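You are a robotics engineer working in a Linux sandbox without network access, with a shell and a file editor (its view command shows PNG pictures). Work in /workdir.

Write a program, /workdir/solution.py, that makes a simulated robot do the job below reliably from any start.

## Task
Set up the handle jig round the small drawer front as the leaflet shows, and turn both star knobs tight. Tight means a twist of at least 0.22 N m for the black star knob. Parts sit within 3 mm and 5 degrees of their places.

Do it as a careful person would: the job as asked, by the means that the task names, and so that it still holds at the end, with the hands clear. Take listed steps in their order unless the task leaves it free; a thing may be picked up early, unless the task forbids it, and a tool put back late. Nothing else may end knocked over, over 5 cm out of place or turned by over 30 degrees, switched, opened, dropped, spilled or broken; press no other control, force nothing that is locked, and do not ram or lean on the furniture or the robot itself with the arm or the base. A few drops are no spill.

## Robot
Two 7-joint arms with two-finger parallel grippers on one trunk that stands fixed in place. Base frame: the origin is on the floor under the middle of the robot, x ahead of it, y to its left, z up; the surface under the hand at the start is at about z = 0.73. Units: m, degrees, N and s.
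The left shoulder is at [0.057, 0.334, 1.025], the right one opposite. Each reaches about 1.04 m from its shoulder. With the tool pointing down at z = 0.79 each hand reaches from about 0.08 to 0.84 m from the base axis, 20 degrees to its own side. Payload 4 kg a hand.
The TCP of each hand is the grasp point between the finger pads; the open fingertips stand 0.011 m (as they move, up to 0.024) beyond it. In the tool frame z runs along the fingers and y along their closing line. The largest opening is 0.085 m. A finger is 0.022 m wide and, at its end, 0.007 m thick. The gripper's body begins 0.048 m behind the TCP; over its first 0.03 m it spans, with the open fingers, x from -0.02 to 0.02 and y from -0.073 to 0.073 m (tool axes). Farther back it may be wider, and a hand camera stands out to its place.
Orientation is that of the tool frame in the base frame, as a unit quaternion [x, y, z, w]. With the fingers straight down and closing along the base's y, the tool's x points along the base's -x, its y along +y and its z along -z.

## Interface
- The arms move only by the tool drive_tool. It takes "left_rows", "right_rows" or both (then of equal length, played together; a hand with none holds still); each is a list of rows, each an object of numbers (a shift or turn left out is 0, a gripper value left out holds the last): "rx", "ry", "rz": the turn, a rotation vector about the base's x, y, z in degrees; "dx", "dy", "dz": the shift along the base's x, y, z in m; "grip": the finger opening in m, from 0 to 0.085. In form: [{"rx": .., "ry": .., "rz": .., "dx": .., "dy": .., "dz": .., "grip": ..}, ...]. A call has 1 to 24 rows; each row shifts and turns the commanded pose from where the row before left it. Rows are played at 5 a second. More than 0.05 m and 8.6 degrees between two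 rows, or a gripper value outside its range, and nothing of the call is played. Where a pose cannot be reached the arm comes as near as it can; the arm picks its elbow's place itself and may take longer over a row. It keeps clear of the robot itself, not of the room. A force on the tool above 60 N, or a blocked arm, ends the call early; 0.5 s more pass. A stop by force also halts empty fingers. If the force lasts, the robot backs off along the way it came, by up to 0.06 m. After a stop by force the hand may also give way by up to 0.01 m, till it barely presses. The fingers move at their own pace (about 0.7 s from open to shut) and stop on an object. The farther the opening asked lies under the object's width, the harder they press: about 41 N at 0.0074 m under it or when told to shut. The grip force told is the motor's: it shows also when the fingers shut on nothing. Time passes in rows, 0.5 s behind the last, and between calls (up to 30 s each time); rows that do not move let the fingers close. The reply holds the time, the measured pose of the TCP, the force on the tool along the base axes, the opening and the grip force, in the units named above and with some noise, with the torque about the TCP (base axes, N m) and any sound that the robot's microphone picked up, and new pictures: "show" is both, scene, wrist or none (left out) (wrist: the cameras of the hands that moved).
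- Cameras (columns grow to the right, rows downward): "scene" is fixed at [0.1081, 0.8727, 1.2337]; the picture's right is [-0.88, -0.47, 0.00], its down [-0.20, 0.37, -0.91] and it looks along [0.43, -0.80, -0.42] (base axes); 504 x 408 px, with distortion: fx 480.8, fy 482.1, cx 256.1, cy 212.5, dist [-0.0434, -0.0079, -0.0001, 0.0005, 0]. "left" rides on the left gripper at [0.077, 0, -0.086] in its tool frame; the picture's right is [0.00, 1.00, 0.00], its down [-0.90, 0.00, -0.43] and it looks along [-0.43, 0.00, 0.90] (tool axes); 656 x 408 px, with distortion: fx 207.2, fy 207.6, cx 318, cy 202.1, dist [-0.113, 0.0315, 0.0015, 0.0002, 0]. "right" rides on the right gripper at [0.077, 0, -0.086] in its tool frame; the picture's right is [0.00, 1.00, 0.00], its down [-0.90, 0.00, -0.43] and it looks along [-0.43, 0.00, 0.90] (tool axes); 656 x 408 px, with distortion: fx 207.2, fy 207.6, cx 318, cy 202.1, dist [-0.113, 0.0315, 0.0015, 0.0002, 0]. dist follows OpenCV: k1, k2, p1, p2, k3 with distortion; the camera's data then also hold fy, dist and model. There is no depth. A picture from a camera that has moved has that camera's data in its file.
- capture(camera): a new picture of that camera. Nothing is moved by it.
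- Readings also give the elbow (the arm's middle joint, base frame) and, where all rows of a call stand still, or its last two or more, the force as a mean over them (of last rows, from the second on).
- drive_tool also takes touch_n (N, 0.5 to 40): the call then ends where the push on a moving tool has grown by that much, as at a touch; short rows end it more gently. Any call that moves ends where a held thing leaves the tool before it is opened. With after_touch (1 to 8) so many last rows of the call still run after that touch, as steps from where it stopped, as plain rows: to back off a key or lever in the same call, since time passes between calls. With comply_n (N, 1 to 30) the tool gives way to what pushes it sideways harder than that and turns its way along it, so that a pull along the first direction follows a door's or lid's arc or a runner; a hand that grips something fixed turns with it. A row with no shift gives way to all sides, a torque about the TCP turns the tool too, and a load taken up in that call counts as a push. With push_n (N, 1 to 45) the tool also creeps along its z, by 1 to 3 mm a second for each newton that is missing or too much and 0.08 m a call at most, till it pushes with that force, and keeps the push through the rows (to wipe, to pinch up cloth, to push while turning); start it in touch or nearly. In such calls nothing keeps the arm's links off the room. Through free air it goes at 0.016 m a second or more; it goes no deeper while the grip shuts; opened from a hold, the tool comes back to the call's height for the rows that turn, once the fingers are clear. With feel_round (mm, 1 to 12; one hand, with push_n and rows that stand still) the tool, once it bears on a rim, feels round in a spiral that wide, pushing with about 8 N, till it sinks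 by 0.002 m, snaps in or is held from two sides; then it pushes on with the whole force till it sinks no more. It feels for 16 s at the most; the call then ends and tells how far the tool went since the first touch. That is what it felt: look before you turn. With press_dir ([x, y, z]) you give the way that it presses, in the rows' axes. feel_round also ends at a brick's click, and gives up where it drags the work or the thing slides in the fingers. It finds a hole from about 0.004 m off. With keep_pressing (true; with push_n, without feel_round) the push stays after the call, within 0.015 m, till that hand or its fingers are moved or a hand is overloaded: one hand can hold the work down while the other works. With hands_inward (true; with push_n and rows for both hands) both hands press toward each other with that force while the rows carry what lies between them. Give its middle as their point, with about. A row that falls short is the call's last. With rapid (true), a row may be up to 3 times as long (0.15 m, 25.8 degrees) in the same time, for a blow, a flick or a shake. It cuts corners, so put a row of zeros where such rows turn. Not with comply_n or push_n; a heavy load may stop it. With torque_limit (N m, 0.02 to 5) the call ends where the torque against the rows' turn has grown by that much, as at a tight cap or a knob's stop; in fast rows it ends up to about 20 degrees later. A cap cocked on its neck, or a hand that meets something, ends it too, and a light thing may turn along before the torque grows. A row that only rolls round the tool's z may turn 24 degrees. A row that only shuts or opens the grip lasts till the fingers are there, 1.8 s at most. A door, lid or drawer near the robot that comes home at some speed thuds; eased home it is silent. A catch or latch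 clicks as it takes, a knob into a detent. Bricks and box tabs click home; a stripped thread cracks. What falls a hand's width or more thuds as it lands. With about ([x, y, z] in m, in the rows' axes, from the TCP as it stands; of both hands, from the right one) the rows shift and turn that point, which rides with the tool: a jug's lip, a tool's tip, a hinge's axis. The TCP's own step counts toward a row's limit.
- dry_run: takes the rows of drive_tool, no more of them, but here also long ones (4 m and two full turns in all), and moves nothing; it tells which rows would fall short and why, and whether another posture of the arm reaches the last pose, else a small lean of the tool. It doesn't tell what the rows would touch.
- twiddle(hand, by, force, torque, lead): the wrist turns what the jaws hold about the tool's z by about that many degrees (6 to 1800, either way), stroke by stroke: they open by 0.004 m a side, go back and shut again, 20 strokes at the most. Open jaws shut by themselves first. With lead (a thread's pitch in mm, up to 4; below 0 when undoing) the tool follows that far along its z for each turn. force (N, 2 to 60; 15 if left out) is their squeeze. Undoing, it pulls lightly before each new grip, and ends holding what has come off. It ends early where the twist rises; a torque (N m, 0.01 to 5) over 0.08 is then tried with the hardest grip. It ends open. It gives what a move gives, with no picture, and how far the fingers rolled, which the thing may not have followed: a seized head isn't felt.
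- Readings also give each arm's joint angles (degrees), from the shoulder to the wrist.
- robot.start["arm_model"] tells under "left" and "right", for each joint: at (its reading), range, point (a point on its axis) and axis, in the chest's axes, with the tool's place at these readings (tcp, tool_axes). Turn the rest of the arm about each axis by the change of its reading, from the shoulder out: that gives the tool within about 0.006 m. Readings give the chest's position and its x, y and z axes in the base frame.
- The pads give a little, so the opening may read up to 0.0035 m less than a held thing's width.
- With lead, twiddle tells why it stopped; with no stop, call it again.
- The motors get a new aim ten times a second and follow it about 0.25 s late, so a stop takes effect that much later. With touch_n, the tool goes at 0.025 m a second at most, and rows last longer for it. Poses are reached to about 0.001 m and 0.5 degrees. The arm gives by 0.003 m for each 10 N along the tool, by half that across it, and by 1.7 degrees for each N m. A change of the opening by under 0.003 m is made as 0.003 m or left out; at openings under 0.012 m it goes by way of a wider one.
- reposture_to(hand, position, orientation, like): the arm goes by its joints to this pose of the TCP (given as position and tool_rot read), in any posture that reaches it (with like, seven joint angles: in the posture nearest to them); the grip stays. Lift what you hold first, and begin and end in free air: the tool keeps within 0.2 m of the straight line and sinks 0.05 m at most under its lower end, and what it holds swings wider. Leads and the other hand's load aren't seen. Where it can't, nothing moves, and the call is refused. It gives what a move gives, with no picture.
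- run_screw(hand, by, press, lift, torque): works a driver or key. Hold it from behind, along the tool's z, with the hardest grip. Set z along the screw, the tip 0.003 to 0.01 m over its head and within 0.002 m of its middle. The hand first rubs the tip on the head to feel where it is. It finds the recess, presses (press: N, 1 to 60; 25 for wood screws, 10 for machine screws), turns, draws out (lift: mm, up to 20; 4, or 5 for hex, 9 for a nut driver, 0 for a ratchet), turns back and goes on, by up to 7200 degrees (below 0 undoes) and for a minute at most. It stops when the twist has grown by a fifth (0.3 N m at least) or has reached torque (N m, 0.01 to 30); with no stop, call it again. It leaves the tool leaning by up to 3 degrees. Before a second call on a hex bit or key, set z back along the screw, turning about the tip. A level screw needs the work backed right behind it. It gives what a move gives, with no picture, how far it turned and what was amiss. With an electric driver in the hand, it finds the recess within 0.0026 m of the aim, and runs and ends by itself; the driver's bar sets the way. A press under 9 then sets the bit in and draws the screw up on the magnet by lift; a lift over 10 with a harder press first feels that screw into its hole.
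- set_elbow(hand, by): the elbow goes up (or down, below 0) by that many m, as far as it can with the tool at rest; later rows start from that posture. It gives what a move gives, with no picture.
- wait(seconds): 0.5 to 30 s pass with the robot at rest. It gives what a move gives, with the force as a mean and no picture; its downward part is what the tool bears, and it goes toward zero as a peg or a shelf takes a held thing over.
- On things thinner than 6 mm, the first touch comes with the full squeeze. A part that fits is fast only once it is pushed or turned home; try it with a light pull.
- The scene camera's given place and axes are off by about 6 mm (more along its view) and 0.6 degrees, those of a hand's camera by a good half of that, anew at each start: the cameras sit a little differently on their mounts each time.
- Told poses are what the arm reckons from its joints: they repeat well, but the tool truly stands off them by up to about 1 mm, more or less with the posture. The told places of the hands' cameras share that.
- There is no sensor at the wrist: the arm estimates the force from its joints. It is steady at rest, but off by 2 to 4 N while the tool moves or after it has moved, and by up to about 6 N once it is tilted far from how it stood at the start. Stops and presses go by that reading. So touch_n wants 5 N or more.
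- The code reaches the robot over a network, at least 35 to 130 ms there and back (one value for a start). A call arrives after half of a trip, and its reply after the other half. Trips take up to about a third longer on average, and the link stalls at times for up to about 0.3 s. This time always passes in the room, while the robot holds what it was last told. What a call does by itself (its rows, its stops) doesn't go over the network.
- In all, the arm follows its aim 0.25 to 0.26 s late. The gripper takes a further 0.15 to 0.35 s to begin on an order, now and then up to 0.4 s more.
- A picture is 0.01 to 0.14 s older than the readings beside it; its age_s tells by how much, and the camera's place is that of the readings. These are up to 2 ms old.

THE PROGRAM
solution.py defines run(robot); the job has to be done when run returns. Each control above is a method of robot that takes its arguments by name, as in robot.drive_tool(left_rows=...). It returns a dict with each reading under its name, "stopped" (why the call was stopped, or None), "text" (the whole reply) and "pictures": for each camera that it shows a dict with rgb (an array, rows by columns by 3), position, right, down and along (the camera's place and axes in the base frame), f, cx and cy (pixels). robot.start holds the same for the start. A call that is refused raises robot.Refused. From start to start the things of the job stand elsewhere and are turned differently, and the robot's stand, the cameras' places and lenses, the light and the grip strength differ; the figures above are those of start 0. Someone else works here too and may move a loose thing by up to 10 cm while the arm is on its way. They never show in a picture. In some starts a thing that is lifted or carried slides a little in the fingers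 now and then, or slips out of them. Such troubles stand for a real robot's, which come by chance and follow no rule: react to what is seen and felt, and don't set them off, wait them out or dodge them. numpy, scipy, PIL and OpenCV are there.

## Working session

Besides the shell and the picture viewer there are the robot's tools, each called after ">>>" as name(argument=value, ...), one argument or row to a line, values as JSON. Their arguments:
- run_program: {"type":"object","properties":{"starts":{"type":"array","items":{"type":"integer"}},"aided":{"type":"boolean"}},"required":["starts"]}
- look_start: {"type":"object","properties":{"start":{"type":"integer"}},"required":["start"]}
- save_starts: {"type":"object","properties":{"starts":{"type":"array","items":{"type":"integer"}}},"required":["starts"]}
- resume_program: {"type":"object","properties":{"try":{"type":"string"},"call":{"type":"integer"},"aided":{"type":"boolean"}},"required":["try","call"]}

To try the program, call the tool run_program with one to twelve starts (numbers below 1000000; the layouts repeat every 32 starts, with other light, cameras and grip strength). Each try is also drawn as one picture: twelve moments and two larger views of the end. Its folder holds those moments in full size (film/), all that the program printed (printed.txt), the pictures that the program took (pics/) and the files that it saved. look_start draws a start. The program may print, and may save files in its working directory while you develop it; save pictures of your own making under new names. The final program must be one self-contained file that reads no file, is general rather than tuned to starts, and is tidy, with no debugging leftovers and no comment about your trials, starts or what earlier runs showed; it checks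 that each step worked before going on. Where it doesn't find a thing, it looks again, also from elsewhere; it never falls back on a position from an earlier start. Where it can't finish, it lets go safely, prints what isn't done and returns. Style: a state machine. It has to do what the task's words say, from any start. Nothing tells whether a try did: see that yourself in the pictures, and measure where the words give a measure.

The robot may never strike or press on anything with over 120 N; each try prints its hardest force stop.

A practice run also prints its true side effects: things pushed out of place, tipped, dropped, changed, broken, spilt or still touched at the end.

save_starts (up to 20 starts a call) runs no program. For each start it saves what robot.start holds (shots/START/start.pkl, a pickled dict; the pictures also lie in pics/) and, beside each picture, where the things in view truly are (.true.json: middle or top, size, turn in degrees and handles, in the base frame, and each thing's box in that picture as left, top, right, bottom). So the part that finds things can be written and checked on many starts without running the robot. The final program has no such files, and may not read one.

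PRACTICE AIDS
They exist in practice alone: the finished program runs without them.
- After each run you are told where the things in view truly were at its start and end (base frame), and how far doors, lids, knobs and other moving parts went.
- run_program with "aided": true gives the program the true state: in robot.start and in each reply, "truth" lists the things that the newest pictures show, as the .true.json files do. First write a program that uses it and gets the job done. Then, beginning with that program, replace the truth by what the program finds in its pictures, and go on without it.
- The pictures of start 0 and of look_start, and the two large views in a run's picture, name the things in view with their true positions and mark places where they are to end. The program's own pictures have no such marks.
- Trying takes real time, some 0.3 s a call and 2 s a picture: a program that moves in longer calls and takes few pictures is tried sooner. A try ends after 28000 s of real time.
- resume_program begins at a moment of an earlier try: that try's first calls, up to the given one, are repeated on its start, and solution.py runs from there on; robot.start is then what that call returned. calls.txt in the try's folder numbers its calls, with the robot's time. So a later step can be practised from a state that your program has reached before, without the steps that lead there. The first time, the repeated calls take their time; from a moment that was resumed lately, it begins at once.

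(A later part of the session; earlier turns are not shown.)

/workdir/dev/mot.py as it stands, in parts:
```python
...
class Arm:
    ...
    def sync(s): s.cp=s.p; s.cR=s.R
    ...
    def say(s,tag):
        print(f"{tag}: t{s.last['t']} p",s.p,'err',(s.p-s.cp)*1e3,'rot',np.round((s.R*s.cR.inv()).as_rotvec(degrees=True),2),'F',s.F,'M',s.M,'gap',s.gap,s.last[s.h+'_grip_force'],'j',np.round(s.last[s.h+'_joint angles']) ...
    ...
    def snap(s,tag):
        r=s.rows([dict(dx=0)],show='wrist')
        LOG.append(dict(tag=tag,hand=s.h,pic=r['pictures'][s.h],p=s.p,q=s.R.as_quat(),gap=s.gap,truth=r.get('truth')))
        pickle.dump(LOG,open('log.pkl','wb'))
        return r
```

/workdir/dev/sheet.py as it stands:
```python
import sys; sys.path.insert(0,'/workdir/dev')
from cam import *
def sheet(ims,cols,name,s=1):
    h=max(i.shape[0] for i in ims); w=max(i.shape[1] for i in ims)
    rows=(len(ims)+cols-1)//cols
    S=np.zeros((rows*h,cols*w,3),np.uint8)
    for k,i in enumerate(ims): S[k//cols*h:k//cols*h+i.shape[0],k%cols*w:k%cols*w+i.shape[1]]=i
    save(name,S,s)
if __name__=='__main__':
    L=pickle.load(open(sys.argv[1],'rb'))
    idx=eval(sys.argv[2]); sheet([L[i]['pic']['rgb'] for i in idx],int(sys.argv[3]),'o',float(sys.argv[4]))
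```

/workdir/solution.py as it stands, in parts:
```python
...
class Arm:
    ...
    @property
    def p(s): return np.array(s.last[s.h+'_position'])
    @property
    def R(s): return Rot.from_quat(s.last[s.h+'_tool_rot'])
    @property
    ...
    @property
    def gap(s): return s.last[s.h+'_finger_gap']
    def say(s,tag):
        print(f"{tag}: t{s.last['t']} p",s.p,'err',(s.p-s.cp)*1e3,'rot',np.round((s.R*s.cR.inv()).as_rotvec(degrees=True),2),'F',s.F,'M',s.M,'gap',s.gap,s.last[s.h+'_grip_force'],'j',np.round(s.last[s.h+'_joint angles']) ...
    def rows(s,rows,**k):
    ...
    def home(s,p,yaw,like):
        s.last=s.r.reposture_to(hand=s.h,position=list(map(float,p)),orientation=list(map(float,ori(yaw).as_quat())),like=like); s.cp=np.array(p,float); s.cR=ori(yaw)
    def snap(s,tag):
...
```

```bash
cd /workdir; cut -c1-330 runs/009_start32/printed.txt | head -22; python3 dev/sheet.py runs/009_start32/log.pkl "range(0,12)" 3 1; grep -n "" runs/009_start32/calls.txt | tail -42 | cut -c1-220 | head -24
```

```text
table start [ 0.  -0.4] end [ 0.3 -0.2] z 0.7541 F [-0.3  0.1  2.7] gap 0.0 stop True
table start [-0.2  0. ] end [0.  0.1] z 0.7543 F [-0.8 -0.6  1.2] gap 0.0 stop True
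plate start [0.  0.3] end [-0.1  0.3] z 0.778 F [-0.2 -0.6  2.3] gap 0.0 stop True
plate start [0.1 0.3] end [-0.2  0.3] z 0.7782 F [ 0.5 -0.5  1.4] gap 0.0 stop True
stud start [0.1 0. ] end [ 0.6 -0.5] z 0.8212 F [-0.5 -1.3  1.2] gap 0.0 stop True
stud start [-0.5 -0.1] end [-0.1  0.2] z 0.8212 F [-0.6 -0.8  3.5] gap 0.0 stop False
grip: t54.3 p [ 0.6029 -0.2094  0.7789] err [-0.1  0.6 -0.1] rot [ 0.    0.   -0.32] F [-0.7 -0.8  2.1] M [ 0.05 -0.15 -0.09] gap 0.02 22.5 j [ 9 50 -7 82  7 49 72] 
(0, 0) start [0.1 0.5] end [0.2 0.5] z 0.785 F [-0.3 -0.2  1.9] gap 0.02 stop True
(1.5, 0) start [-0.1 -0.3] end [-0.8  0.1] z 0.785 F [-1.7  0.6  0.4] gap 0.02 stop True
(-1.5, 0) start [1.1 0.2] end [1.1 0.2] z 0.7847 F [0.5 1.  1.3] gap 0.02 stop True
(0, 1.5) start [-0.5 -0.3] end [ 0.1 -0.5] z 0.785 F [-0.1 -0.2  1.5] gap 0.02 stop True
(0, -1.5) start [-0.5  0.2] end [-0.1  1.5] z 0.7849 F [1.2 1.8 1.9] gap 0.02 stop True
 start [-0.5 -1.2] end [-1.3 -0.7] z 0.7977 F [-1.7  0.4  1.8] gap 0.02 stop True
feel: t96.6 p [0.5513 0.0601 0.7844] err [0. 0. 0.] rot [0. 0. 0.] F [-0.5  1.4  1.5] M [-0.07 -0.08 -0.08] gap 0.02 22.9 j [35 58 -7 63  7 59 47] the right tool went since the first touch: [-0.0016, 0.0008, -0.013] | stopped in row 2 (right hand): it sank and bears again, or is held from two sides; the commanded pose is now the
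grip: t109.6 p [ 0.7512 -0.1363  0.7601] err [ 0.2 -0.3  0.1] rot [-0.19 -0.18 -0.23] F [ 0.9 -0.8  1.3] M [ 0.07 -0.04 -0.11] gap 0.032 23.1 j [ 18  76  10  25 -10  80  20] 
(0, 0) start [1.1 0.3] end [0.7 0.2] z 0.8149 F [-0.2  0.6  1. ] gap 0.032 stop False
(1.5, 0) start [1.1 0.7] end [0.7 0.7] z 0.8271 F [-1.  -0.4  1.5] gap 0.032 stop True
(-1.5, 0) start [ 0.6 -0.3] end [ 0.8 -0.6] z 0.8158 F [2.9 1.5 2.3] gap 0.032 stop False
(0, 1.5) start [-0.4 -0.4] end [ 0.6 -0.6] z 0.8154 F [-0.1 -0.2  0. ] gap 0.032 stop False
(0, -1.5) start [0.2 0.2] end [ 0.5 -0.5] z 0.827 F [-0.3 -0.3  2.2] gap 0.032 stop True
(3, 0) start [-0.4  0. ] end [-0.4 -0.1] z 0.8271 F [-0.3 -0.5  2.6] gap 0.032 stop True
(0, 3) start [0.5 0.6] end [0.2 0.4] z 0.8272 F [-0.6  1.1  1.2] gap 0.032 stop True
118:118 179.1 s drive_tool
119:119 180.4 s drive_tool
120:120 181.3 s drive_tool
121:121 182.3 s drive_tool
122:122 184.5 s drive_tool
123:123 185.9 s drive_tool
124:124 186.8 s drive_tool
125:125 187.6 s drive_tool
126:126 189.0 s drive_tool
127:127 189.8 s drive_tool
128:128 190.8 s drive_tool
129:129 191.9 s drive_tool
130:130 194.5 s drive_tool
131:131 195.4 s drive_tool
132:132 196.3 s drive_tool
133:133 197.3 s drive_tool
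134:134 199.5 s drive_tool
135:135 200.8 s drive_tool
136:136 201.7 s drive_tool
137:137 202.7 s drive_tool
138:138 204.5 s drive_tool
139:139 205.3 s drive_tool
140:140 206.2 s drive_tool
141:141 207.2 s drive_tool
```

View /workdir/v/o.png

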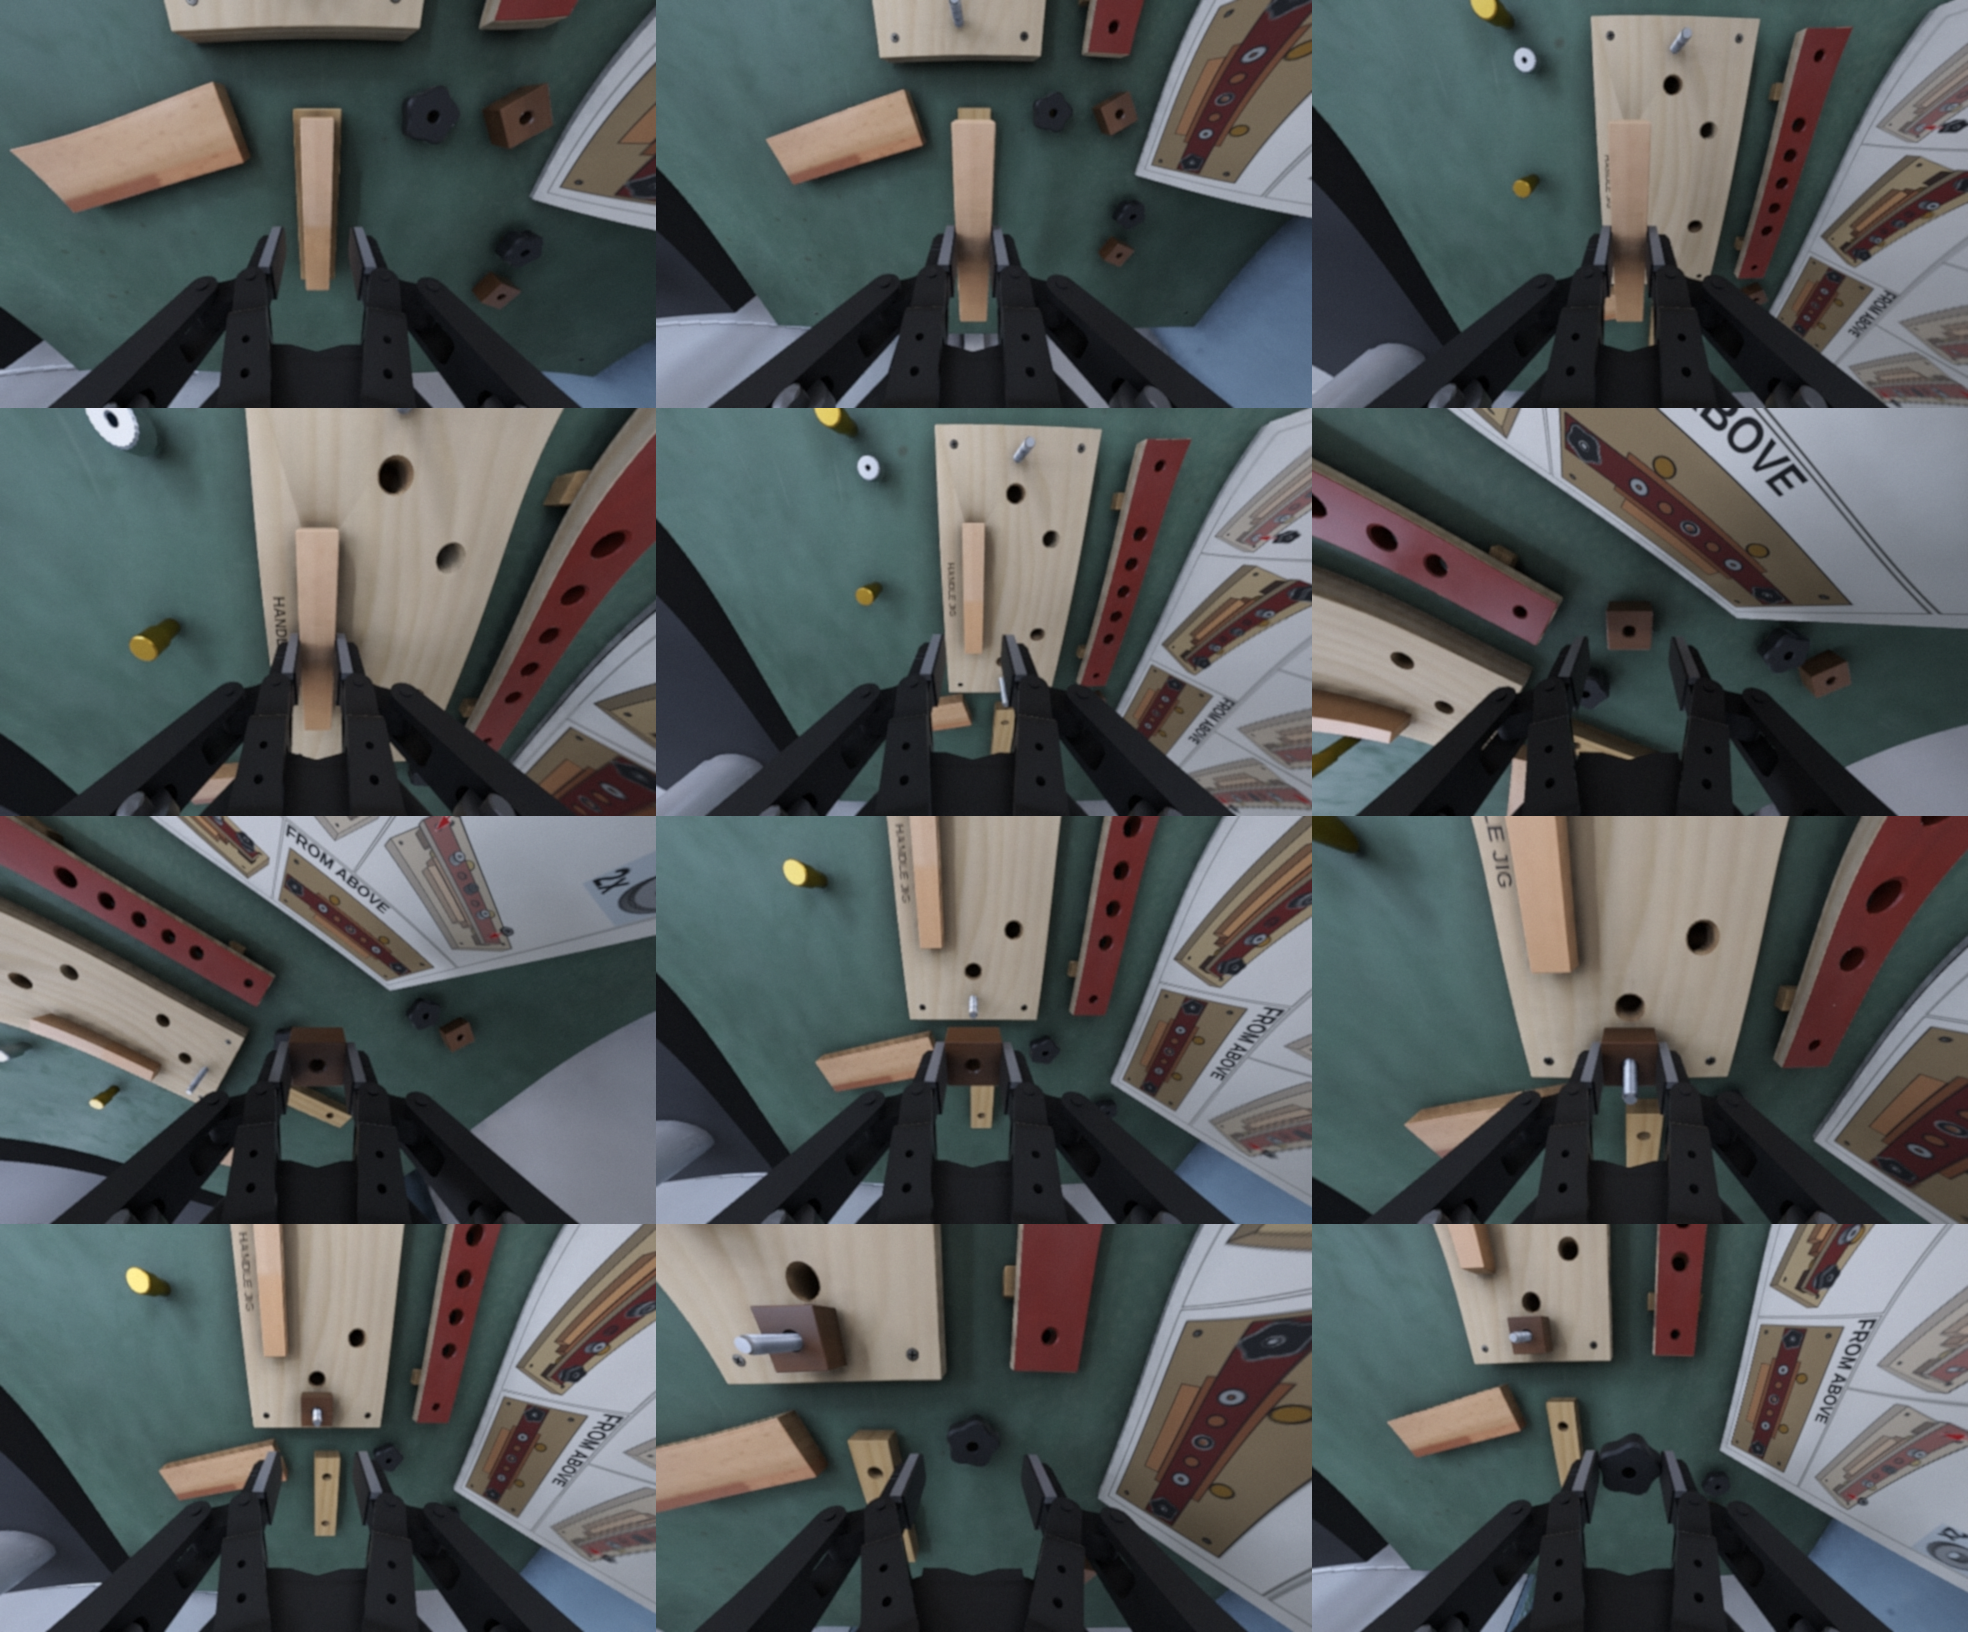

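```bash
cd /workdir; cat > dev/t3.py <<'E'

def run(robot):
    A=Arm(robot,'right'); A.say('start')
    for k in range(3):
        A.last=robot.twiddle(hand='right',by=900,force=15,torque=0.35,lead=1.25); A.sync(); A.say('tw')
        A.snap('tw')
E
cat dev/mot.py dev/t3.py > solution.py
```

```text
(no output)
```

>>> resume_program(
  try="009_start32",
  call=130,
  aided=true,
)

```text
start 32: the program ran to its end; ended at 380 s after 6 calls; force stops 0; side effects: none; picture: runs/010_start32/film.png
truly, at the start (base frame, m): brass dog middle [0.433, 0.217, 0.747], turned 97.0 degrees; brass dog middle [0.355, 0.353, 0.747], turned -34.0 degrees; brass dog middle [0.747, 0.405, 0.747], turned -141.0 degrees; brass dog middle [0.434, 0.057, 0.747], turned -116.0 degrees; silver drill bush middle [0.456, 0.318, 0.741], turned 78.0 degrees; silver drill bush middle [0.455, 0.179, 0.741], turned 7.0 degrees; black drill bush middle [0.431, 0.27, 0.741], turned -174.0 degrees; small drawer front middle [0.46, -0.165, 0.739], turned -166.0 degrees; dowelled fence middle [0.603, -0.21, 0.749], turned -90.0 degrees; red guide bar middle [0.725, 0.06, 0.746], turned -90.0 degrees; spacer block middle [0.806, -0.317, 0.739], turned 66.0 degrees; thick washer middle [0.735, 0.355, 0.766], turned -90.0 degrees; spacer block middle [0.751, -0.136, 0.739], turned -57.0 degrees; thick washer middle [0.735, 0.295, 0.766], turned -90.0 degrees; black star knob middle [0.681, -0.138, 0.74], turned 97.0 degrees; black star knob middle [0.802, -0.255, 0.74], turned 76.0 degrees
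truly, at the end (base frame, m): brass dog middle [0.433, 0.217, 0.747], turned 97.0 degrees; brass dog middle [0.355, 0.353, 0.747], turned -34.0 degrees; brass dog middle [0.747, 0.405, 0.747], turned -141.0 degrees; brass dog middle [0.434, 0.057, 0.747], turned -116.0 degrees; silver drill bush middle [0.456, 0.318, 0.741], turned 78.0 degrees; silver drill bush middle [0.455, 0.179, 0.741], turned 7.0 degrees; black drill bush middle [0.431, 0.27, 0.741], turned -174.0 degrees; small drawer front middle [0.46, -0.165, 0.739], turned -166.0 degrees; dowelled fence middle [0.551, 0.06, 0.756], turned -90.0 degrees; red guide bar middle [0.725, 0.06, 0.746], turned -90.0 degrees; spacer block middle [0.806, -0.317, 0.739], turned 66.0 degrees; thick washer middle [0.735, 0.355, 0.766], turned -90.0 degrees; spacer block middle [0.59, -0.064, 0.763], turned 0.0 degrees; thick washer middle [0.735, 0.295, 0.766], turned -90.0 degrees; black star knob middle [0.59, -0.065, 0.799], turned 99.0 degrees; black star knob middle [0.802, -0.255, 0.74], turned 76.0 degrees
start: t194.5 p [ 0.5905 -0.065   0.8289] err [0. 0. 0.] rot [0. 0. 0.] F [-0.2  0.1  0.3] M [-0.05  0.    0.01] gap 0.0392 22.4 j [24 50 -4 70  4 60 61] stopped in row 10 (right hand): the force on the tool changed by as much as was asked; the commanded pose now lies on the row's line, as far along as the tool got
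tw: t259.4 p [ 0.5902 -0.0642  0.8261] err [0. 0. 0.] rot [0. 0. 0.] F [-0.4 -0.6  0.5] M [ 0.04  0.02 -0.02] gap 0.0588 0.0 j [  39   51   26   72  -24   61 -100] fingers rolled: 900.0 | strokes: 6
tw: t323.6 p [ 0.5903 -0.0647  0.8238] err [0. 0. 0.] rot [0. 0. 0.] F [1.2 0.5 1.1] M [-0.22  0.15  0.06] gap 0.0584 0.1 j [  46   54   40   73  -35   65 -164] fingers rolled: 790.0 | strokes: 5
tw: t378.6 p [ 0.59   -0.0648  0.823 ] err [0. 0. 0.] rot [0. 0. 0.] F [ 0.8 -0.2  0.6] M [-0.07  0.    0.02] gap 0.0572 0.1 j [ 29  50   7  72  -7  58 -47] fingers rolled: 450.0 | strokes: 5 | stopped: the twist at the wrist rose to the torque asked for
```

```bash
mkdir -p /workdir/src; cd /workdir; cat > src/10_geometry.py <<'E'
import cv2
import numpy as np
from scipy import ndimage
from scipy.spatial.transform import Rotation

MM = 0.001
UP = np.array([0.0, 0.0, 1.0])
FINGERS_DOWN = np.diag([-1.0, 1.0, -1.0])


# ---------------------------------------------------------------------------------------------- geometry

def unit(v):
    return v / (np.linalg.norm(v, axis=-1, keepdims=True) + 1e-12)


def pose(position=(0, 0, 0), rotation=np.eye(3)):
    T = np.eye(4)
    T[:3, :3], T[:3, 3] = rotation, position
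    return T


def euler(yaw=0.0, pitch=0.0, roll=0.0):
    return Rotation.from_euler('ZYX', [yaw, pitch, roll], degrees=True).as_matrix()


def spin(rotation_vector):
    return cv2.Rodrigues(np.asarray(rotation_vector, float))[0]


def shifted(T, shift):
    return pose(T[:3, 3] + shift, T[:3, :3])


def apply(T, points):
    return np.asarray(points) @ T[:3, :3].T + T[:3, 3]


def inverse(T):
    return pose(-T[:3, :3].T @ T[:3, 3], T[:3, :3].T)


def angle_between(a, b):
    return np.degrees(np.arccos(np.clip(np.sum(unit(a) * unit(b), axis=-1), -1, 1)))


def tool_pose(position, yaw, pitch=0.0, roll=0.0):
    """Fingers down at zero angles; a positive pitch raises the hand's camera."""
    return pose(position, euler(yaw, pitch, roll) @ FINGERS_DOWN)


def tool_angles(T):
    return Rotation.from_matrix(T[:3, :3] @ FINGERS_DOWN).as_euler('ZYX', degrees=True)
E
cat > src/20_view.py <<'E'


# ---------------------------------------------------------------------------------------------- pictures

class View:
    """One picture of a hand's camera, with the corrections known for that camera."""

    def __init__(self, picture, hand, tool, gap):
        self.rgb = np.ascontiguousarray(picture['rgb'], np.uint8)
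        self.hand, self.tool, self.gap = hand, tool, gap
        self.told = pose(picture['position'], np.array([picture['right'], picture['down'], picture['along']]).T)
        self.focal = np.array([picture['f'], picture.get('fy', picture['f'])])
        self.centre = np.array([picture['cx'], picture['cy']])
        self.dist = np.array(picture.get('dist', np.zeros(5)), float)

    @property
    def camera(self):
        return self.told @ self.hand.mount

    def pixels(self, local):
        """Pixel places of points in the camera's frame; far outside the picture for points it cannot see."""
        depth = np.maximum(local[..., 2], 1e-4)
        x, y = local[..., 0] / depth, local[..., 1] / depth
        k1, k2, p1, p2, k3 = self.dist.tolist()
        r2 = np.minimum(x * x + y * y, 9.0)
        radial = 1 + r2 * (k1 + r2 * (k2 + r2 * k3))
        u = x * radial + 2 * p1 * x * y + p2 * (r2 + 2 * x * x)
        v = y * radial + p1 * (r2 + 2 * y * y) + 2 * p2 * x * y
        return np.stack([u * float(self.focal[0]) + float(self.centre[0]),
                         v * float(self.focal[1]) + float(self.centre[1])], axis=-1)

    def project(self, points):
        return self.pixels(apply(inverse(self.camera), points))
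E
cat > src/50_hand.py <<'E'


# ---------------------------------------------------------------------------------------------- arms

UPPER_ARM, FOREARM, WRIST_TO_TCP = 0.421, 0.314, 0.3095
OPEN = 0.085


def tip_reach(gap):
    """How far the fingertips stand beyond the TCP at an opening."""
    return np.interp(gap, [0.02, 0.03, 0.04, 0.056, 0.066, 0.085], [0.0241, 0.0235, 0.0221, 0.0196, 0.0173, 0.0107])


class Hand:
    """One arm: its readings, its commanded pose and the moves that it makes."""

    def __init__(self, robot, name):
        self.robot, self.name = robot, name
        self.side = 1 if name == 'left' else -1
        self.shoulder = np.array([0.06, 0.33 * self.side, 1.025])
        self.home = tool_pose([0.38, 0.36 * self.side, 1.02], 90 * self.side)
        self.mount = np.eye(4)
        self.reply = robot.start
        self.aim = self.tool

    def reading(self, name):
        return np.array(self.reply[f'{self.name}_{name}'], float)

    @property
    def tool(self):
        return pose(self.reading('position'), Rotation.from_quat(self.reading('tool_rot')).as_matrix())

    @property
    def gap(self):
        return float(self.reading('finger_gap'))

    def posture(self, T):
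        """Shoulder-to-wrist distance, wrist bend and wrist roll (0..360) with the elbow up, for tool poses."""
        along = T[..., :3, 2]
        span = T[..., :3, 3] - WRIST_TO_TCP * along - self.shoulder
        length = np.linalg.norm(span, axis=-1)
        line = unit(span)
        upward = unit(UP - line * line[..., 2:])
        cosine = np.clip((length ** 2 + FOREARM ** 2 - UPPER_ARM ** 2) / (2 * length * FOREARM), -1, 1)[..., None]
        forearm = line * cosine - upward * np.sqrt(1 - cosine ** 2)
        hinge = unit(np.cross(forearm, along))
        roll = np.degrees(np.arctan2(-np.sum(hinge * T[..., :3, 0], -1), np.sum(hinge * T[..., :3, 1], -1)))
        return length, angle_between(forearm, along), (self.side * roll) % 360

    def ease(self, T):
        """Above zero where the arm reaches a tool pose; one or more where it does so in comfort."""
        length, bend, roll = self.posture(T)
        return np.min([(0.729 - length) / 0.03, (length - 0.27) / 0.03, (bend - 16) / 15, (112 - bend) / 10,
                       (roll - 18) / 20, (342 - roll) / 20], axis=0)

    def line(self, start, end, step=0.045):
        """Tool poses from one pose to another, turning the way round that keeps the wrist off its stop."""
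        first, last = tool_angles(start), tool_angles(end)
        short = (last[0] - first[0] + 180) % 360 - 180
        ways = []
        for turn in (short, short - 360 * np.sign(short)):
            change = np.r_[turn, (last - first)[1:]]
            count = int(max(1, np.ceil(np.linalg.norm(end[:3, 3] - start[:3, 3]) / step),
                            np.ceil(np.abs(change).sum() / 8.0)))
            share = np.arange(count + 1)[:, None] / count
            way = np.tile(np.eye(4), (count + 1, 1, 1))
            way[:, :3, 3] = start[:3, 3] + share * (end[:3, 3] - start[:3, 3])
            way[:, :3, :3] = Rotation.from_euler('ZYX', first + share * change, degrees=True).as_matrix() @ FINGERS_DOWN
            if np.abs(np.diff(self.posture(way)[2])).max() < 180:
                return list(way[1:])
            ways.append(way)
        return list(ways[0][1:])

    def call(self, control, **arguments):
        self.reply = getattr(self.robot, control)(hand=self.name, **arguments)
        self.aim = self.tool

    def drive(self, way, grip=None, show=False, **options):
        """Plays tool poses as rows. False if the move was stopped."""
        for first in range(0, len(way), 24):
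            rows = []
            for T in way[first:first + 24]:
                turn = Rotation.from_matrix(T[:3, :3] @ self.aim[:3, :3].T).as_rotvec(degrees=True)
                row = dict(zip(('dx', 'dy', 'dz', 'rx', 'ry', 'rz'), np.r_[T[:3, 3] - self.aim[:3, 3], turn].tolist()))
                rows.append(row if grip is None else dict(row, grip=float(grip)))
                self.aim = T
            if show and first + 24 >= len(way):
                options['show'] = 'wrist'
            self.reply = self.robot.drive_tool(**{f'{self.name}_rows': rows}, **options)
            if self.reply['stopped'] or 'push_n' in options:
                self.aim = self.tool
                return not self.reply['stopped']
        return True

    def move(self, *stops, step=0.045, **options):
        way = []
        for stop in stops:
            way += self.line(way[-1] if way else self.aim, stop, step)
        return self.drive(way, **options)

    def look(self):
        self.drive([self.aim], show=True)
        return View(self.reply['pictures'][self.name], self, self.tool, self.gap)

    def reposture(self, T):
        """Goes to a pose by the joints, with the elbow up and the wrist unflipped."""
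        self.call('reposture_to', position=T[:3, 3].tolist(), orientation=Rotation.from_matrix(T[:3, :3]).as_quat().tolist(),
                  like=[0, 25, 0, 95, 0, 60, 90])
        self.aim = T
E
cat > dev/collect.py <<'E'

import pickle
np.set_printoptions(precision=3,suppress=True,linewidth=200)
def run(robot):
    H={n:Hand(robot,n) for n in ('left','right')}
    LOG=[]; TR={}
    def note(r):
        for t in r.get('truth') or []:
            k=[k for k in TR if k[0]==t['name'] and np.hypot(k[1]-t['centre'][0],k[2]-t['centre'][1])<0.004]
            TR[k[0] if k else (t['name'],*t['centre'])]=t
    def snap(h,T,tag):
        ok=h.move(T); v=h.look(); r=h.reply; note(r)
        err=np.linalg.norm(h.tool[:3,3]-T[:3,3])
        if not ok or err>0.003: print('BAD',tag,h.name,T[:3,3],tool_angles(T),err,h.ease(T),r['text'][-200:])
        p=dict(r['pictures'][h.name]); p['rgb']=cv2.imencode('.png',np.asarray(p['rgb'],np.uint8))[1]
        LOG.append(dict(tag=tag,hand=h.name,pic=p,tool=h.tool,gap=h.gap,truth=r.get('truth'),joints=h.reading('joint angles'),elbow=h.reading('elbow'),post=h.posture(T),t=r['t']))
    note(robot.start)
    for h in H.values(): h.reposture(h.home)
    for h in H.values():
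        s=h.side
        snap(h,h.home,'high')
        snap(h,tool_pose([0.50,0.12*s,1.10],110*s),'high')
        snap(h,tool_pose([0.58,0.33*s,1.10],180*s),'high')
        h.move(h.home)
    B=np.array(min([t['centre'][:2] for t in TR.values() if 'washer' in t['name']],key=lambda c:c[1]))-[.145,.235]
    for h in H.values():
        s=h.side
        ys=[0.40,0.25,0.10] if s>0 else [-0.40,-0.25,-0.10]
        for x,y,yaw in [(0.40,ys[0],90),(0.40,ys[1],90),(0.40,ys[2],90),(0.66,ys[2],90),(0.67,ys[1],90),(0.68,ys[0],90),(0.68,ys[0]-0.06*s,180),(0.50,ys[1],180),(0.33,ys[1],180)]:
            snap(h,tool_pose([x,y,0.92],yaw*s),'low')
        for yaw,pitch in ((290,0),(240,25),(200,0),(150,20),(100,0),(80,25),(80,-22),(40,0)):
            T=tool_pose([0,0,0],yaw*s,pitch)
            cam=T[:3,:3]@[0.077,0,-0.086]; d=T[:3,:3]@unit(np.array([-0.15,0,1]))
            tgt=np.r_[B+[-0.02,0.05*s],0.754]
            for back in np.arange(0,0.2,0.01):
                T[:3,3]=tgt-d*0.22-cam+back*unit((h.shoulder-tgt)*[1,1,0]); T[2,3]=max(T[2,3],0.87)
                if h.ease(T)>0.3: break
            snap(h,T,'cal')
        h.move(h.home)
    for h in H.values():
        s=h.side
        for t in list(TR.values()):
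            c=np.array(t['centre'])
            left=any(w in t['name'] for w in ('dog','bush','washer','bar'))
            if left!=(s>0): continue
            for off in ([-0.06,0.01],[0.03,-0.04],[0.02,0.05]):
                T=tool_pose([c[0]+off[0],c[1]+(0.05+off[1])*s,0.865],90*s)
                T[0,3]=min(T[0,3],B[0]+0.15); T[1,3]=np.clip(T[1,3],B[1]-0.47,0.52)
                while h.ease(T)<0.2: T[:3,3]+=0.01*unit(([0.42,0.25*s,0]-T[:3,3])*[1,1,0])
                snap(h,T,('close',t['name'],tuple(c)))
        h.move(h.home)
    pickle.dump(dict(log=LOG,truth=list(TR.values()),base=B),open('data.pkl','wb'))
    print(len(LOG),len(TR))
E
cat src/10_geometry.py src/20_view.py src/50_hand.py dev/collect.py > solution.py
python3 - <<'E'
exec(open('/workdir/solution.py').read())
class R: start={'left_position':[0,0,0],'left_tool_rot':[0,1,0,0],'right_position':[0,0,0],'right_tool_rot':[0,1,0,0]}
L=Hand(R,'left');Rr=Hand(R,'right')
print(Rr.posture(tool_pose([0.5513,0.0601,0.7844],-90)),'want 59, 180-47')
print(L.posture(tool_pose([0.4347,0.0576,0.775],90)),'want 36, 180-46')
print(Rr.posture(tool_pose([0.7512,-0.1363,0.76],-147)),'want 80, 160')
E
```

```text
(np.float64(0.6311108539709961), np.float64(60.02534147390406), np.float64(128.45013308193856)) want 59, 180-47
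(np.float64(0.46705684878823905), np.float64(35.716988899920345), np.float64(126.01646146226966)) want 36, 180-46
(np.float64(0.7192060761701059), np.float64(79.74125589634902), np.float64(162.6548518420956)) want 80, 160
```

>>> run_program(
  starts=[0,2,4,5,11,12,14,18,19,20,27,31],
  aided=true,
)

```text
start 0: the program ran to its end; ended at 246 s after 184 calls; force stops 0; side effects: none; picture: runs/011_start0/film.png
truly, at the start (base frame, m): brass dog middle [0.433, 0.217, 0.747], turned 97.0 degrees; brass dog middle [0.355, 0.353, 0.747], turned -34.0 degrees; brass dog middle [0.746, 0.406, 0.747], turned -141.0 degrees; brass dog middle [0.434, 0.057, 0.747], turned -116.0 degrees; silver drill bush middle [0.456, 0.318, 0.741], turned 78.0 degrees; silver drill bush middle [0.455, 0.179, 0.741], turned 7.0 degrees; black drill bush middle [0.431, 0.27, 0.741], turned -174.0 degrees; small drawer front middle [0.46, -0.165, 0.739], turned -166.0 degrees; dowelled fence middle [0.603, -0.21, 0.749], turned -90.0 degrees; red guide bar middle [0.725, 0.06, 0.746], turned -90.0 degrees; spacer block middle [0.806, -0.317, 0.739], turned 66.0 degrees; thick washer middle [0.735, 0.355, 0.766], turned -90.0 degrees; spacer block middle [0.751, -0.136, 0.739], turned -57.0 degrees; thick washer middle [0.735, 0.295, 0.766], turned -90.0 degrees; black star knob middle [0.681, -0.138, 0.74], turned 97.0 degrees; black star knob middle [0.802, -0.254, 0.74], turned 76.0 degrees
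truly, at the end (base frame, m): brass dog middle [0.433, 0.217, 0.747], turned 97.0 degrees; brass dog middle [0.355, 0.353, 0.747], turned -34.0 degrees; brass dog middle [0.746, 0.406, 0.747], turned -141.0 degrees; brass dog middle [0.434, 0.057, 0.747], turned -116.0 degrees; silver drill bush middle [0.456, 0.318, 0.741], turned 78.0 degrees; silver drill bush middle [0.455, 0.179, 0.741], turned 7.0 degrees; black drill bush middle [0.431, 0.27, 0.741], turned -174.0 degrees; small drawer front middle [0.46, -0.165, 0.739], turned -166.0 degrees; dowelled fence middle [0.603, -0.21, 0.749], turned -90.0 degrees; red guide bar middle [0.725, 0.06, 0.746], turned -90.0 degrees; spacer block middle [0.806, -0.317, 0.739], turned 66.0 degrees; thick washer middle [0.735, 0.355, 0.766], turned -90.0 degrees; spacer block middle [0.751, -0.136, 0.739], turned -57.0 degrees; thick washer middle [0.735, 0.295, 0.766], turned -90.0 degrees; black star knob middle [0.681, -0.138, 0.74], turned 97.0 degrees; black star knob middle [0.802, -0.254, 0.74], turned 76.0 degrees
65 0.865] [90.  0.  0.] 0.016256075787224936 1.0626916360779874 _elbow: [0.0869, -0.3509, 1.4439]
left joints allow a turn about the tool's z of: [100.0, -270.0]
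chest position: [0.0, -0.0001, 1.0249]
chest axes: [[1.0, 0.0, 0.0], [0.0, 1.0, 0.0], [0.0, 0.0, 1.0]]
BAD ('close', 'thick washer', (np.float64(0.735), np.float64(0.355), np.float64(0.766))) left [0.74  0.455 0.865] [90.  0.  0.] 0.0158987420886056 0.7209308919966073 t_elbow: [0.0869, -0.3509, 1.4439]
left joints allow a turn about the tool's z of: [90.0, -270.0]
chest position: [0.0, -0.0001, 1.0249]
chest axes: [[1.0, 0.0, 0.0], [0.0, 1.0, 0.0], [0.0, 0.0, 1.0]]
BAD ('close', 'thick washer', (np.float64(0.735), np.float64(0.295), np.float64(0.766))) left [0.675 0.355 0.865] [90.  0.  0.] 0.016398170629676908 3.1865432589650173 _elbow: [0.0869, -0.3509, 1.4439]
left joints allow a turn about the tool's z of: [110.0, -280.0]
chest position: [0.0, -0.0001, 1.0249]
chest axes: [[1.0, 0.0, 0.0], [0.0, 1.0, 0.0], [0.0, 0.0, 1.0]]
BAD ('close', 'thick washer', (np.float64(0.735), np.float64(0.295), np.float64(0.766))) left [0.74  0.305 0.865] [90.  0.  0.] 0.015895596874606475 1.0770408144583485 _elbow: [0.0869, -0.3509, 1.4439]
left joints allow a turn about the tool's z of: [100.0, -260.0]
chest position: [0.0, -0.0001, 1.0249]
chest axes: [[1.0, 0.0, 0.0], [0.0, 1.0, 0.0], [0.0, 0.0, 1.0]]
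BAD ('close', 'thick washer', (np.float64(0.735), np.float64(0.295), np.float64(0.766))) left [0.74  0.395 0.865] [90.  0.  0.] 0.01573086138773083 0.9910782460163267 _elbow: [0.0869, -0.3509, 1.4439]
left joints allow a turn about the tool's z of: [100.0, -270.0]
chest position: [0.0, -0.0001, 1.0249]
chest axes: [[1.0, 0.0, 0.0], [0.0, 1.0, 0.0], [0.0, 0.0, 1.0]]
BAD ('close', 'spacer block', (np.float64(0.806), np.float64(-0.317), np.float64(0.739))) right [ 0.74  -0.377  0.865] [-90.   0.   0.] 0.003023243291566231 1.0391781457891436 t_elbow: [0.4291, -0.398, 1.2159]
right joints allow a turn about the tool's z of: [280.0, -90.0]
chest position: [0.0, -0.0001, 1.0249]
chest axes: [[1.0, 0.0, 0.0], [0.0, 1.0, 0.0], [0.0, 0.0, 1.0]]
BAD ('close', 'black star knob', (np.float64(0.802), np.float64(-0.254), np.float64(0.74))) right [ 0.74  -0.314  0.865] [-90.   0.   0.] 0.003023243291566229 1.0858699638919649 _elbow: [0.432, -0.3611, 1.2191]
right joints allow a turn about the tool's z of: [270.0, -100.0]
chest position: [0.0, -0.0001, 1.0249]
chest axes: [[1.0, 0.0, 0.0], [0.0, 1.0, 0.0], [0.0, 0.0, 1.0]]
88 16

start 2: the program ran to its end; ended at 240 s after 184 calls; force stops 0; side effects: none; picture: runs/011_start2/film.png
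truly, at the start (base frame, m): brass dog middle [0.497, 0.141, 0.747], turned 173.0 degrees; brass dog middle [0.481, 0.205, 0.747], turned 127.0 degrees; brass dog middle [0.39, 0.366, 0.747], turned 91.0 degrees; brass dog middle [0.388, 0.258, 0.747], turned 1.0 degrees; silver drill bush middle [0.792, 0.353, 0.741], turned 143.0 degrees; silver drill bush middle [0.673, 0.133, 0.741], turned 146.0 degrees; black drill bush middle [0.539, 0.223, 0.741], turned 17.0 degrees; small drawer front middle [0.523, -0.26, 0.739], turned -83.0 degrees; dowelled fence middle [0.422, -0.106, 0.746], turned 151.0 degrees; red guide bar middle [0.725, 0.06, 0.746], turned -90.0 degrees; spacer block middle [0.43, 0.098, 0.739], turned 128.0 degrees; thick washer middle [0.735, 0.355, 0.766], turned -90.0 degrees; spacer block middle [0.755, -0.313, 0.739], turned 1.0 degrees; thick washer middle [0.735, 0.295, 0.766], turned -90.0 degrees; black star knob middle [0.669, -0.169, 0.74], turned 102.0 degrees; black star knob middle [0.817, -0.221, 0.74], turned -138.0 degrees
truly, at the end (base frame, m): brass dog middle [0.481, 0.205, 0.747], turned 127.0 degrees; brass dog middle [0.39, 0.366, 0.747], turned 91.0 degrees; brass dog middle [0.388, 0.258, 0.747], turned 1.0 degrees; silver drill bush middle [0.792, 0.353, 0.741], turned 143.0 degrees; silver drill bush middle [0.673, 0.133, 0.741], turned 146.0 degrees; black drill bush middle [0.539, 0.223, 0.741], turned 17.0 degrees; small drawer front middle [0.523, -0.26, 0.739], turned -83.0 degrees; dowelled fence middle [0.422, -0.106, 0.746], turned 151.0 degrees; red guide bar middle [0.725, 0.06, 0.746], turned -90.0 degrees; thick washer middle [0.735, 0.355, 0.766], turned -90.0 degrees; spacer block middle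 [0.755, -0.313, 0.739], turned 1.0 degrees; thick washer middle [0.735, 0.295, 0.766], turned -90.0 degrees; black star knob middle [0.669, -0.169, 0.74], turned 102.0 degrees; black star knob middle [0.817, -0.221, 0.74], turned -138.0 degrees; brass knob middle [0.51, 0.485, 0.753], turned 90.0 degrees; brass knob middle [0.56, 0.485, 0.753], turned 90.0 degrees
left [0.74  0.16  0.865] [90.  0.  0.] 0.016951106158596237 0.4102009217323066 lbow: [0.088, -0.3509, 1.4439]
left joints allow a turn about the tool's z of: [110.0, -240.0]
chest position: [-0.0001, -0.0001, 1.025]
chest axes: [[1.0, 0.0, 0.0], [0.0, 1.0, 0.0], [0.0, 0.0, 1.0]]
BAD ('close', 'thick washer', (np.float64(0.735), np.float64(0.355), np.float64(0.766))) left [0.675 0.415 0.865] [90.  0.  0.] 0.017364619201122658 3.0135867537790926 lbow: [0.088, -0.3509, 1.4439]
left joints allow a turn about the tool's z of: [110.0, -290.0]
chest position: [-0.0001, -0.0001, 1.025]
chest axes: [[1.0, 0.0, 0.0], [0.0, 1.0, 0.0], [0.0, 0.0, 1.0]]
BAD ('close', 'thick washer', (np.float64(0.735), np.float64(0.355), np.float64(0.766))) left [0.74  0.365 0.865] [90.  0.  0.] 0.017076884961842398 1.0626916360779874 lbow: [0.088, -0.3509, 1.4439]
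left joints allow a turn about the tool's z of: [100.0, -270.0]
chest position: [-0.0001, -0.0001, 1.025]
chest axes: [[1.0, 0.0, 0.0], [0.0, 1.0, 0.0], [0.0, 0.0, 1.0]]
BAD ('close', 'thick washer', (np.float64(0.735), np.float64(0.355), np.float64(0.766))) left [0.74  0.455 0.865] [90.  0.  0.] 0.016897632970330447 0.7209308919966073 elbow: [0.088, -0.3509, 1.4439]
left joints allow a turn about the tool's z of: [90.0, -270.0]
chest position: [-0.0001, -0.0001, 1.025]
chest axes: [[1.0, 0.0, 0.0], [0.0, 1.0, 0.0], [0.0, 0.0, 1.0]]
BAD ('close', 'thick washer', (np.float64(0.735), np.float64(0.295), np.float64(0.766))) left [0.675 0.355 0.865] [90.  0.  0.] 0.016654428840401567 3.1865432589650173 lbow: [0.0878, -0.351, 1.4441]
left joints allow a turn about the tool's z of: [110.0, -280.0]
chest position: [-0.0001, -0.0001, 1.025]
chest axes: [[1.0, 0.0, 0.0], [0.0, 1.0, 0.0], [0.0, 0.0, 1.0]]
BAD ('close', 'thick washer', (np.float64(0.735), np.float64(0.295), np.float64(0.766))) left [0.74  0.305 0.865] [90.  0.  0.] 0.016883423823383648 1.0770408144583485 lbow: [0.0878, -0.351, 1.4441]
left joints allow a turn about the tool's z of: [100.0, -260.0]
chest position: [-0.0001, -0.0001, 1.025]
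chest axes: [[1.0, 0.0, 0.0], [0.0, 1.0, 0.0], [0.0, 0.0, 1.0]]
BAD ('close', 'thick washer', (np.float64(0.735), np.float64(0.295), np.float64(0.766))) left [0.74  0.395 0.865] [90.  0.  0.] 0.016758878244083047 0.9910782460163267 lbow: [0.0878, -0.351, 1.4441]
left joints allow a turn about the tool's z of: [100.0, -270.0]
chest position: [-0.0001, -0.0001, 1.025]
chest axes: [[1.0, 0.0, 0.0], [0.0, 1.0, 0.0], [0.0, 0.0, 1.0]]
88 17

start 4: the program ran to its end; ended at 260 s after 190 calls; force stops 0; side effects: none; picture: runs/011_start4/film.png
truly, at the start (base frame, m): brass dog middle [0.421, 0.076, 0.747], turned 138.0 degrees; brass dog middle [0.621, 0.19, 0.747], turned 75.0 degrees; brass dog middle [0.325, 0.116, 0.747], turned 58.0 degrees; brass dog middle [0.835, 0.275, 0.747], turned -165.0 degrees; silver drill bush middle [0.516, 0.19, 0.741], turned 61.0 degrees; silver drill bush middle [0.487, 0.131, 0.74], turned -89.0 degrees; black drill bush middle [0.688, 0.209, 0.741], turned -73.0 degrees; small drawer front middle [0.421, -0.145, 0.739], turned -63.0 degrees; dowelled fence middle [0.679, -0.264, 0.746], turned 90.0 degrees; red guide bar middle [0.73, 0.011, 0.746], turned -91.0 degrees; spacer block middle [0.817, -0.356, 0.739], turned -3.0 degrees; thick washer middle [0.735, 0.305, 0.766], turned -90.0 degrees; spacer block middle [0.73, -0.344, 0.739], turned -172.0 degrees; thick washer middle [0.735, 0.245, 0.766], turned -90.0 degrees; black star knob middle [0.731, -0.176, 0.74], turned -152.0 degrees; black star knob middle [0.759, -0.255, 0.74], turned 112.0 degrees
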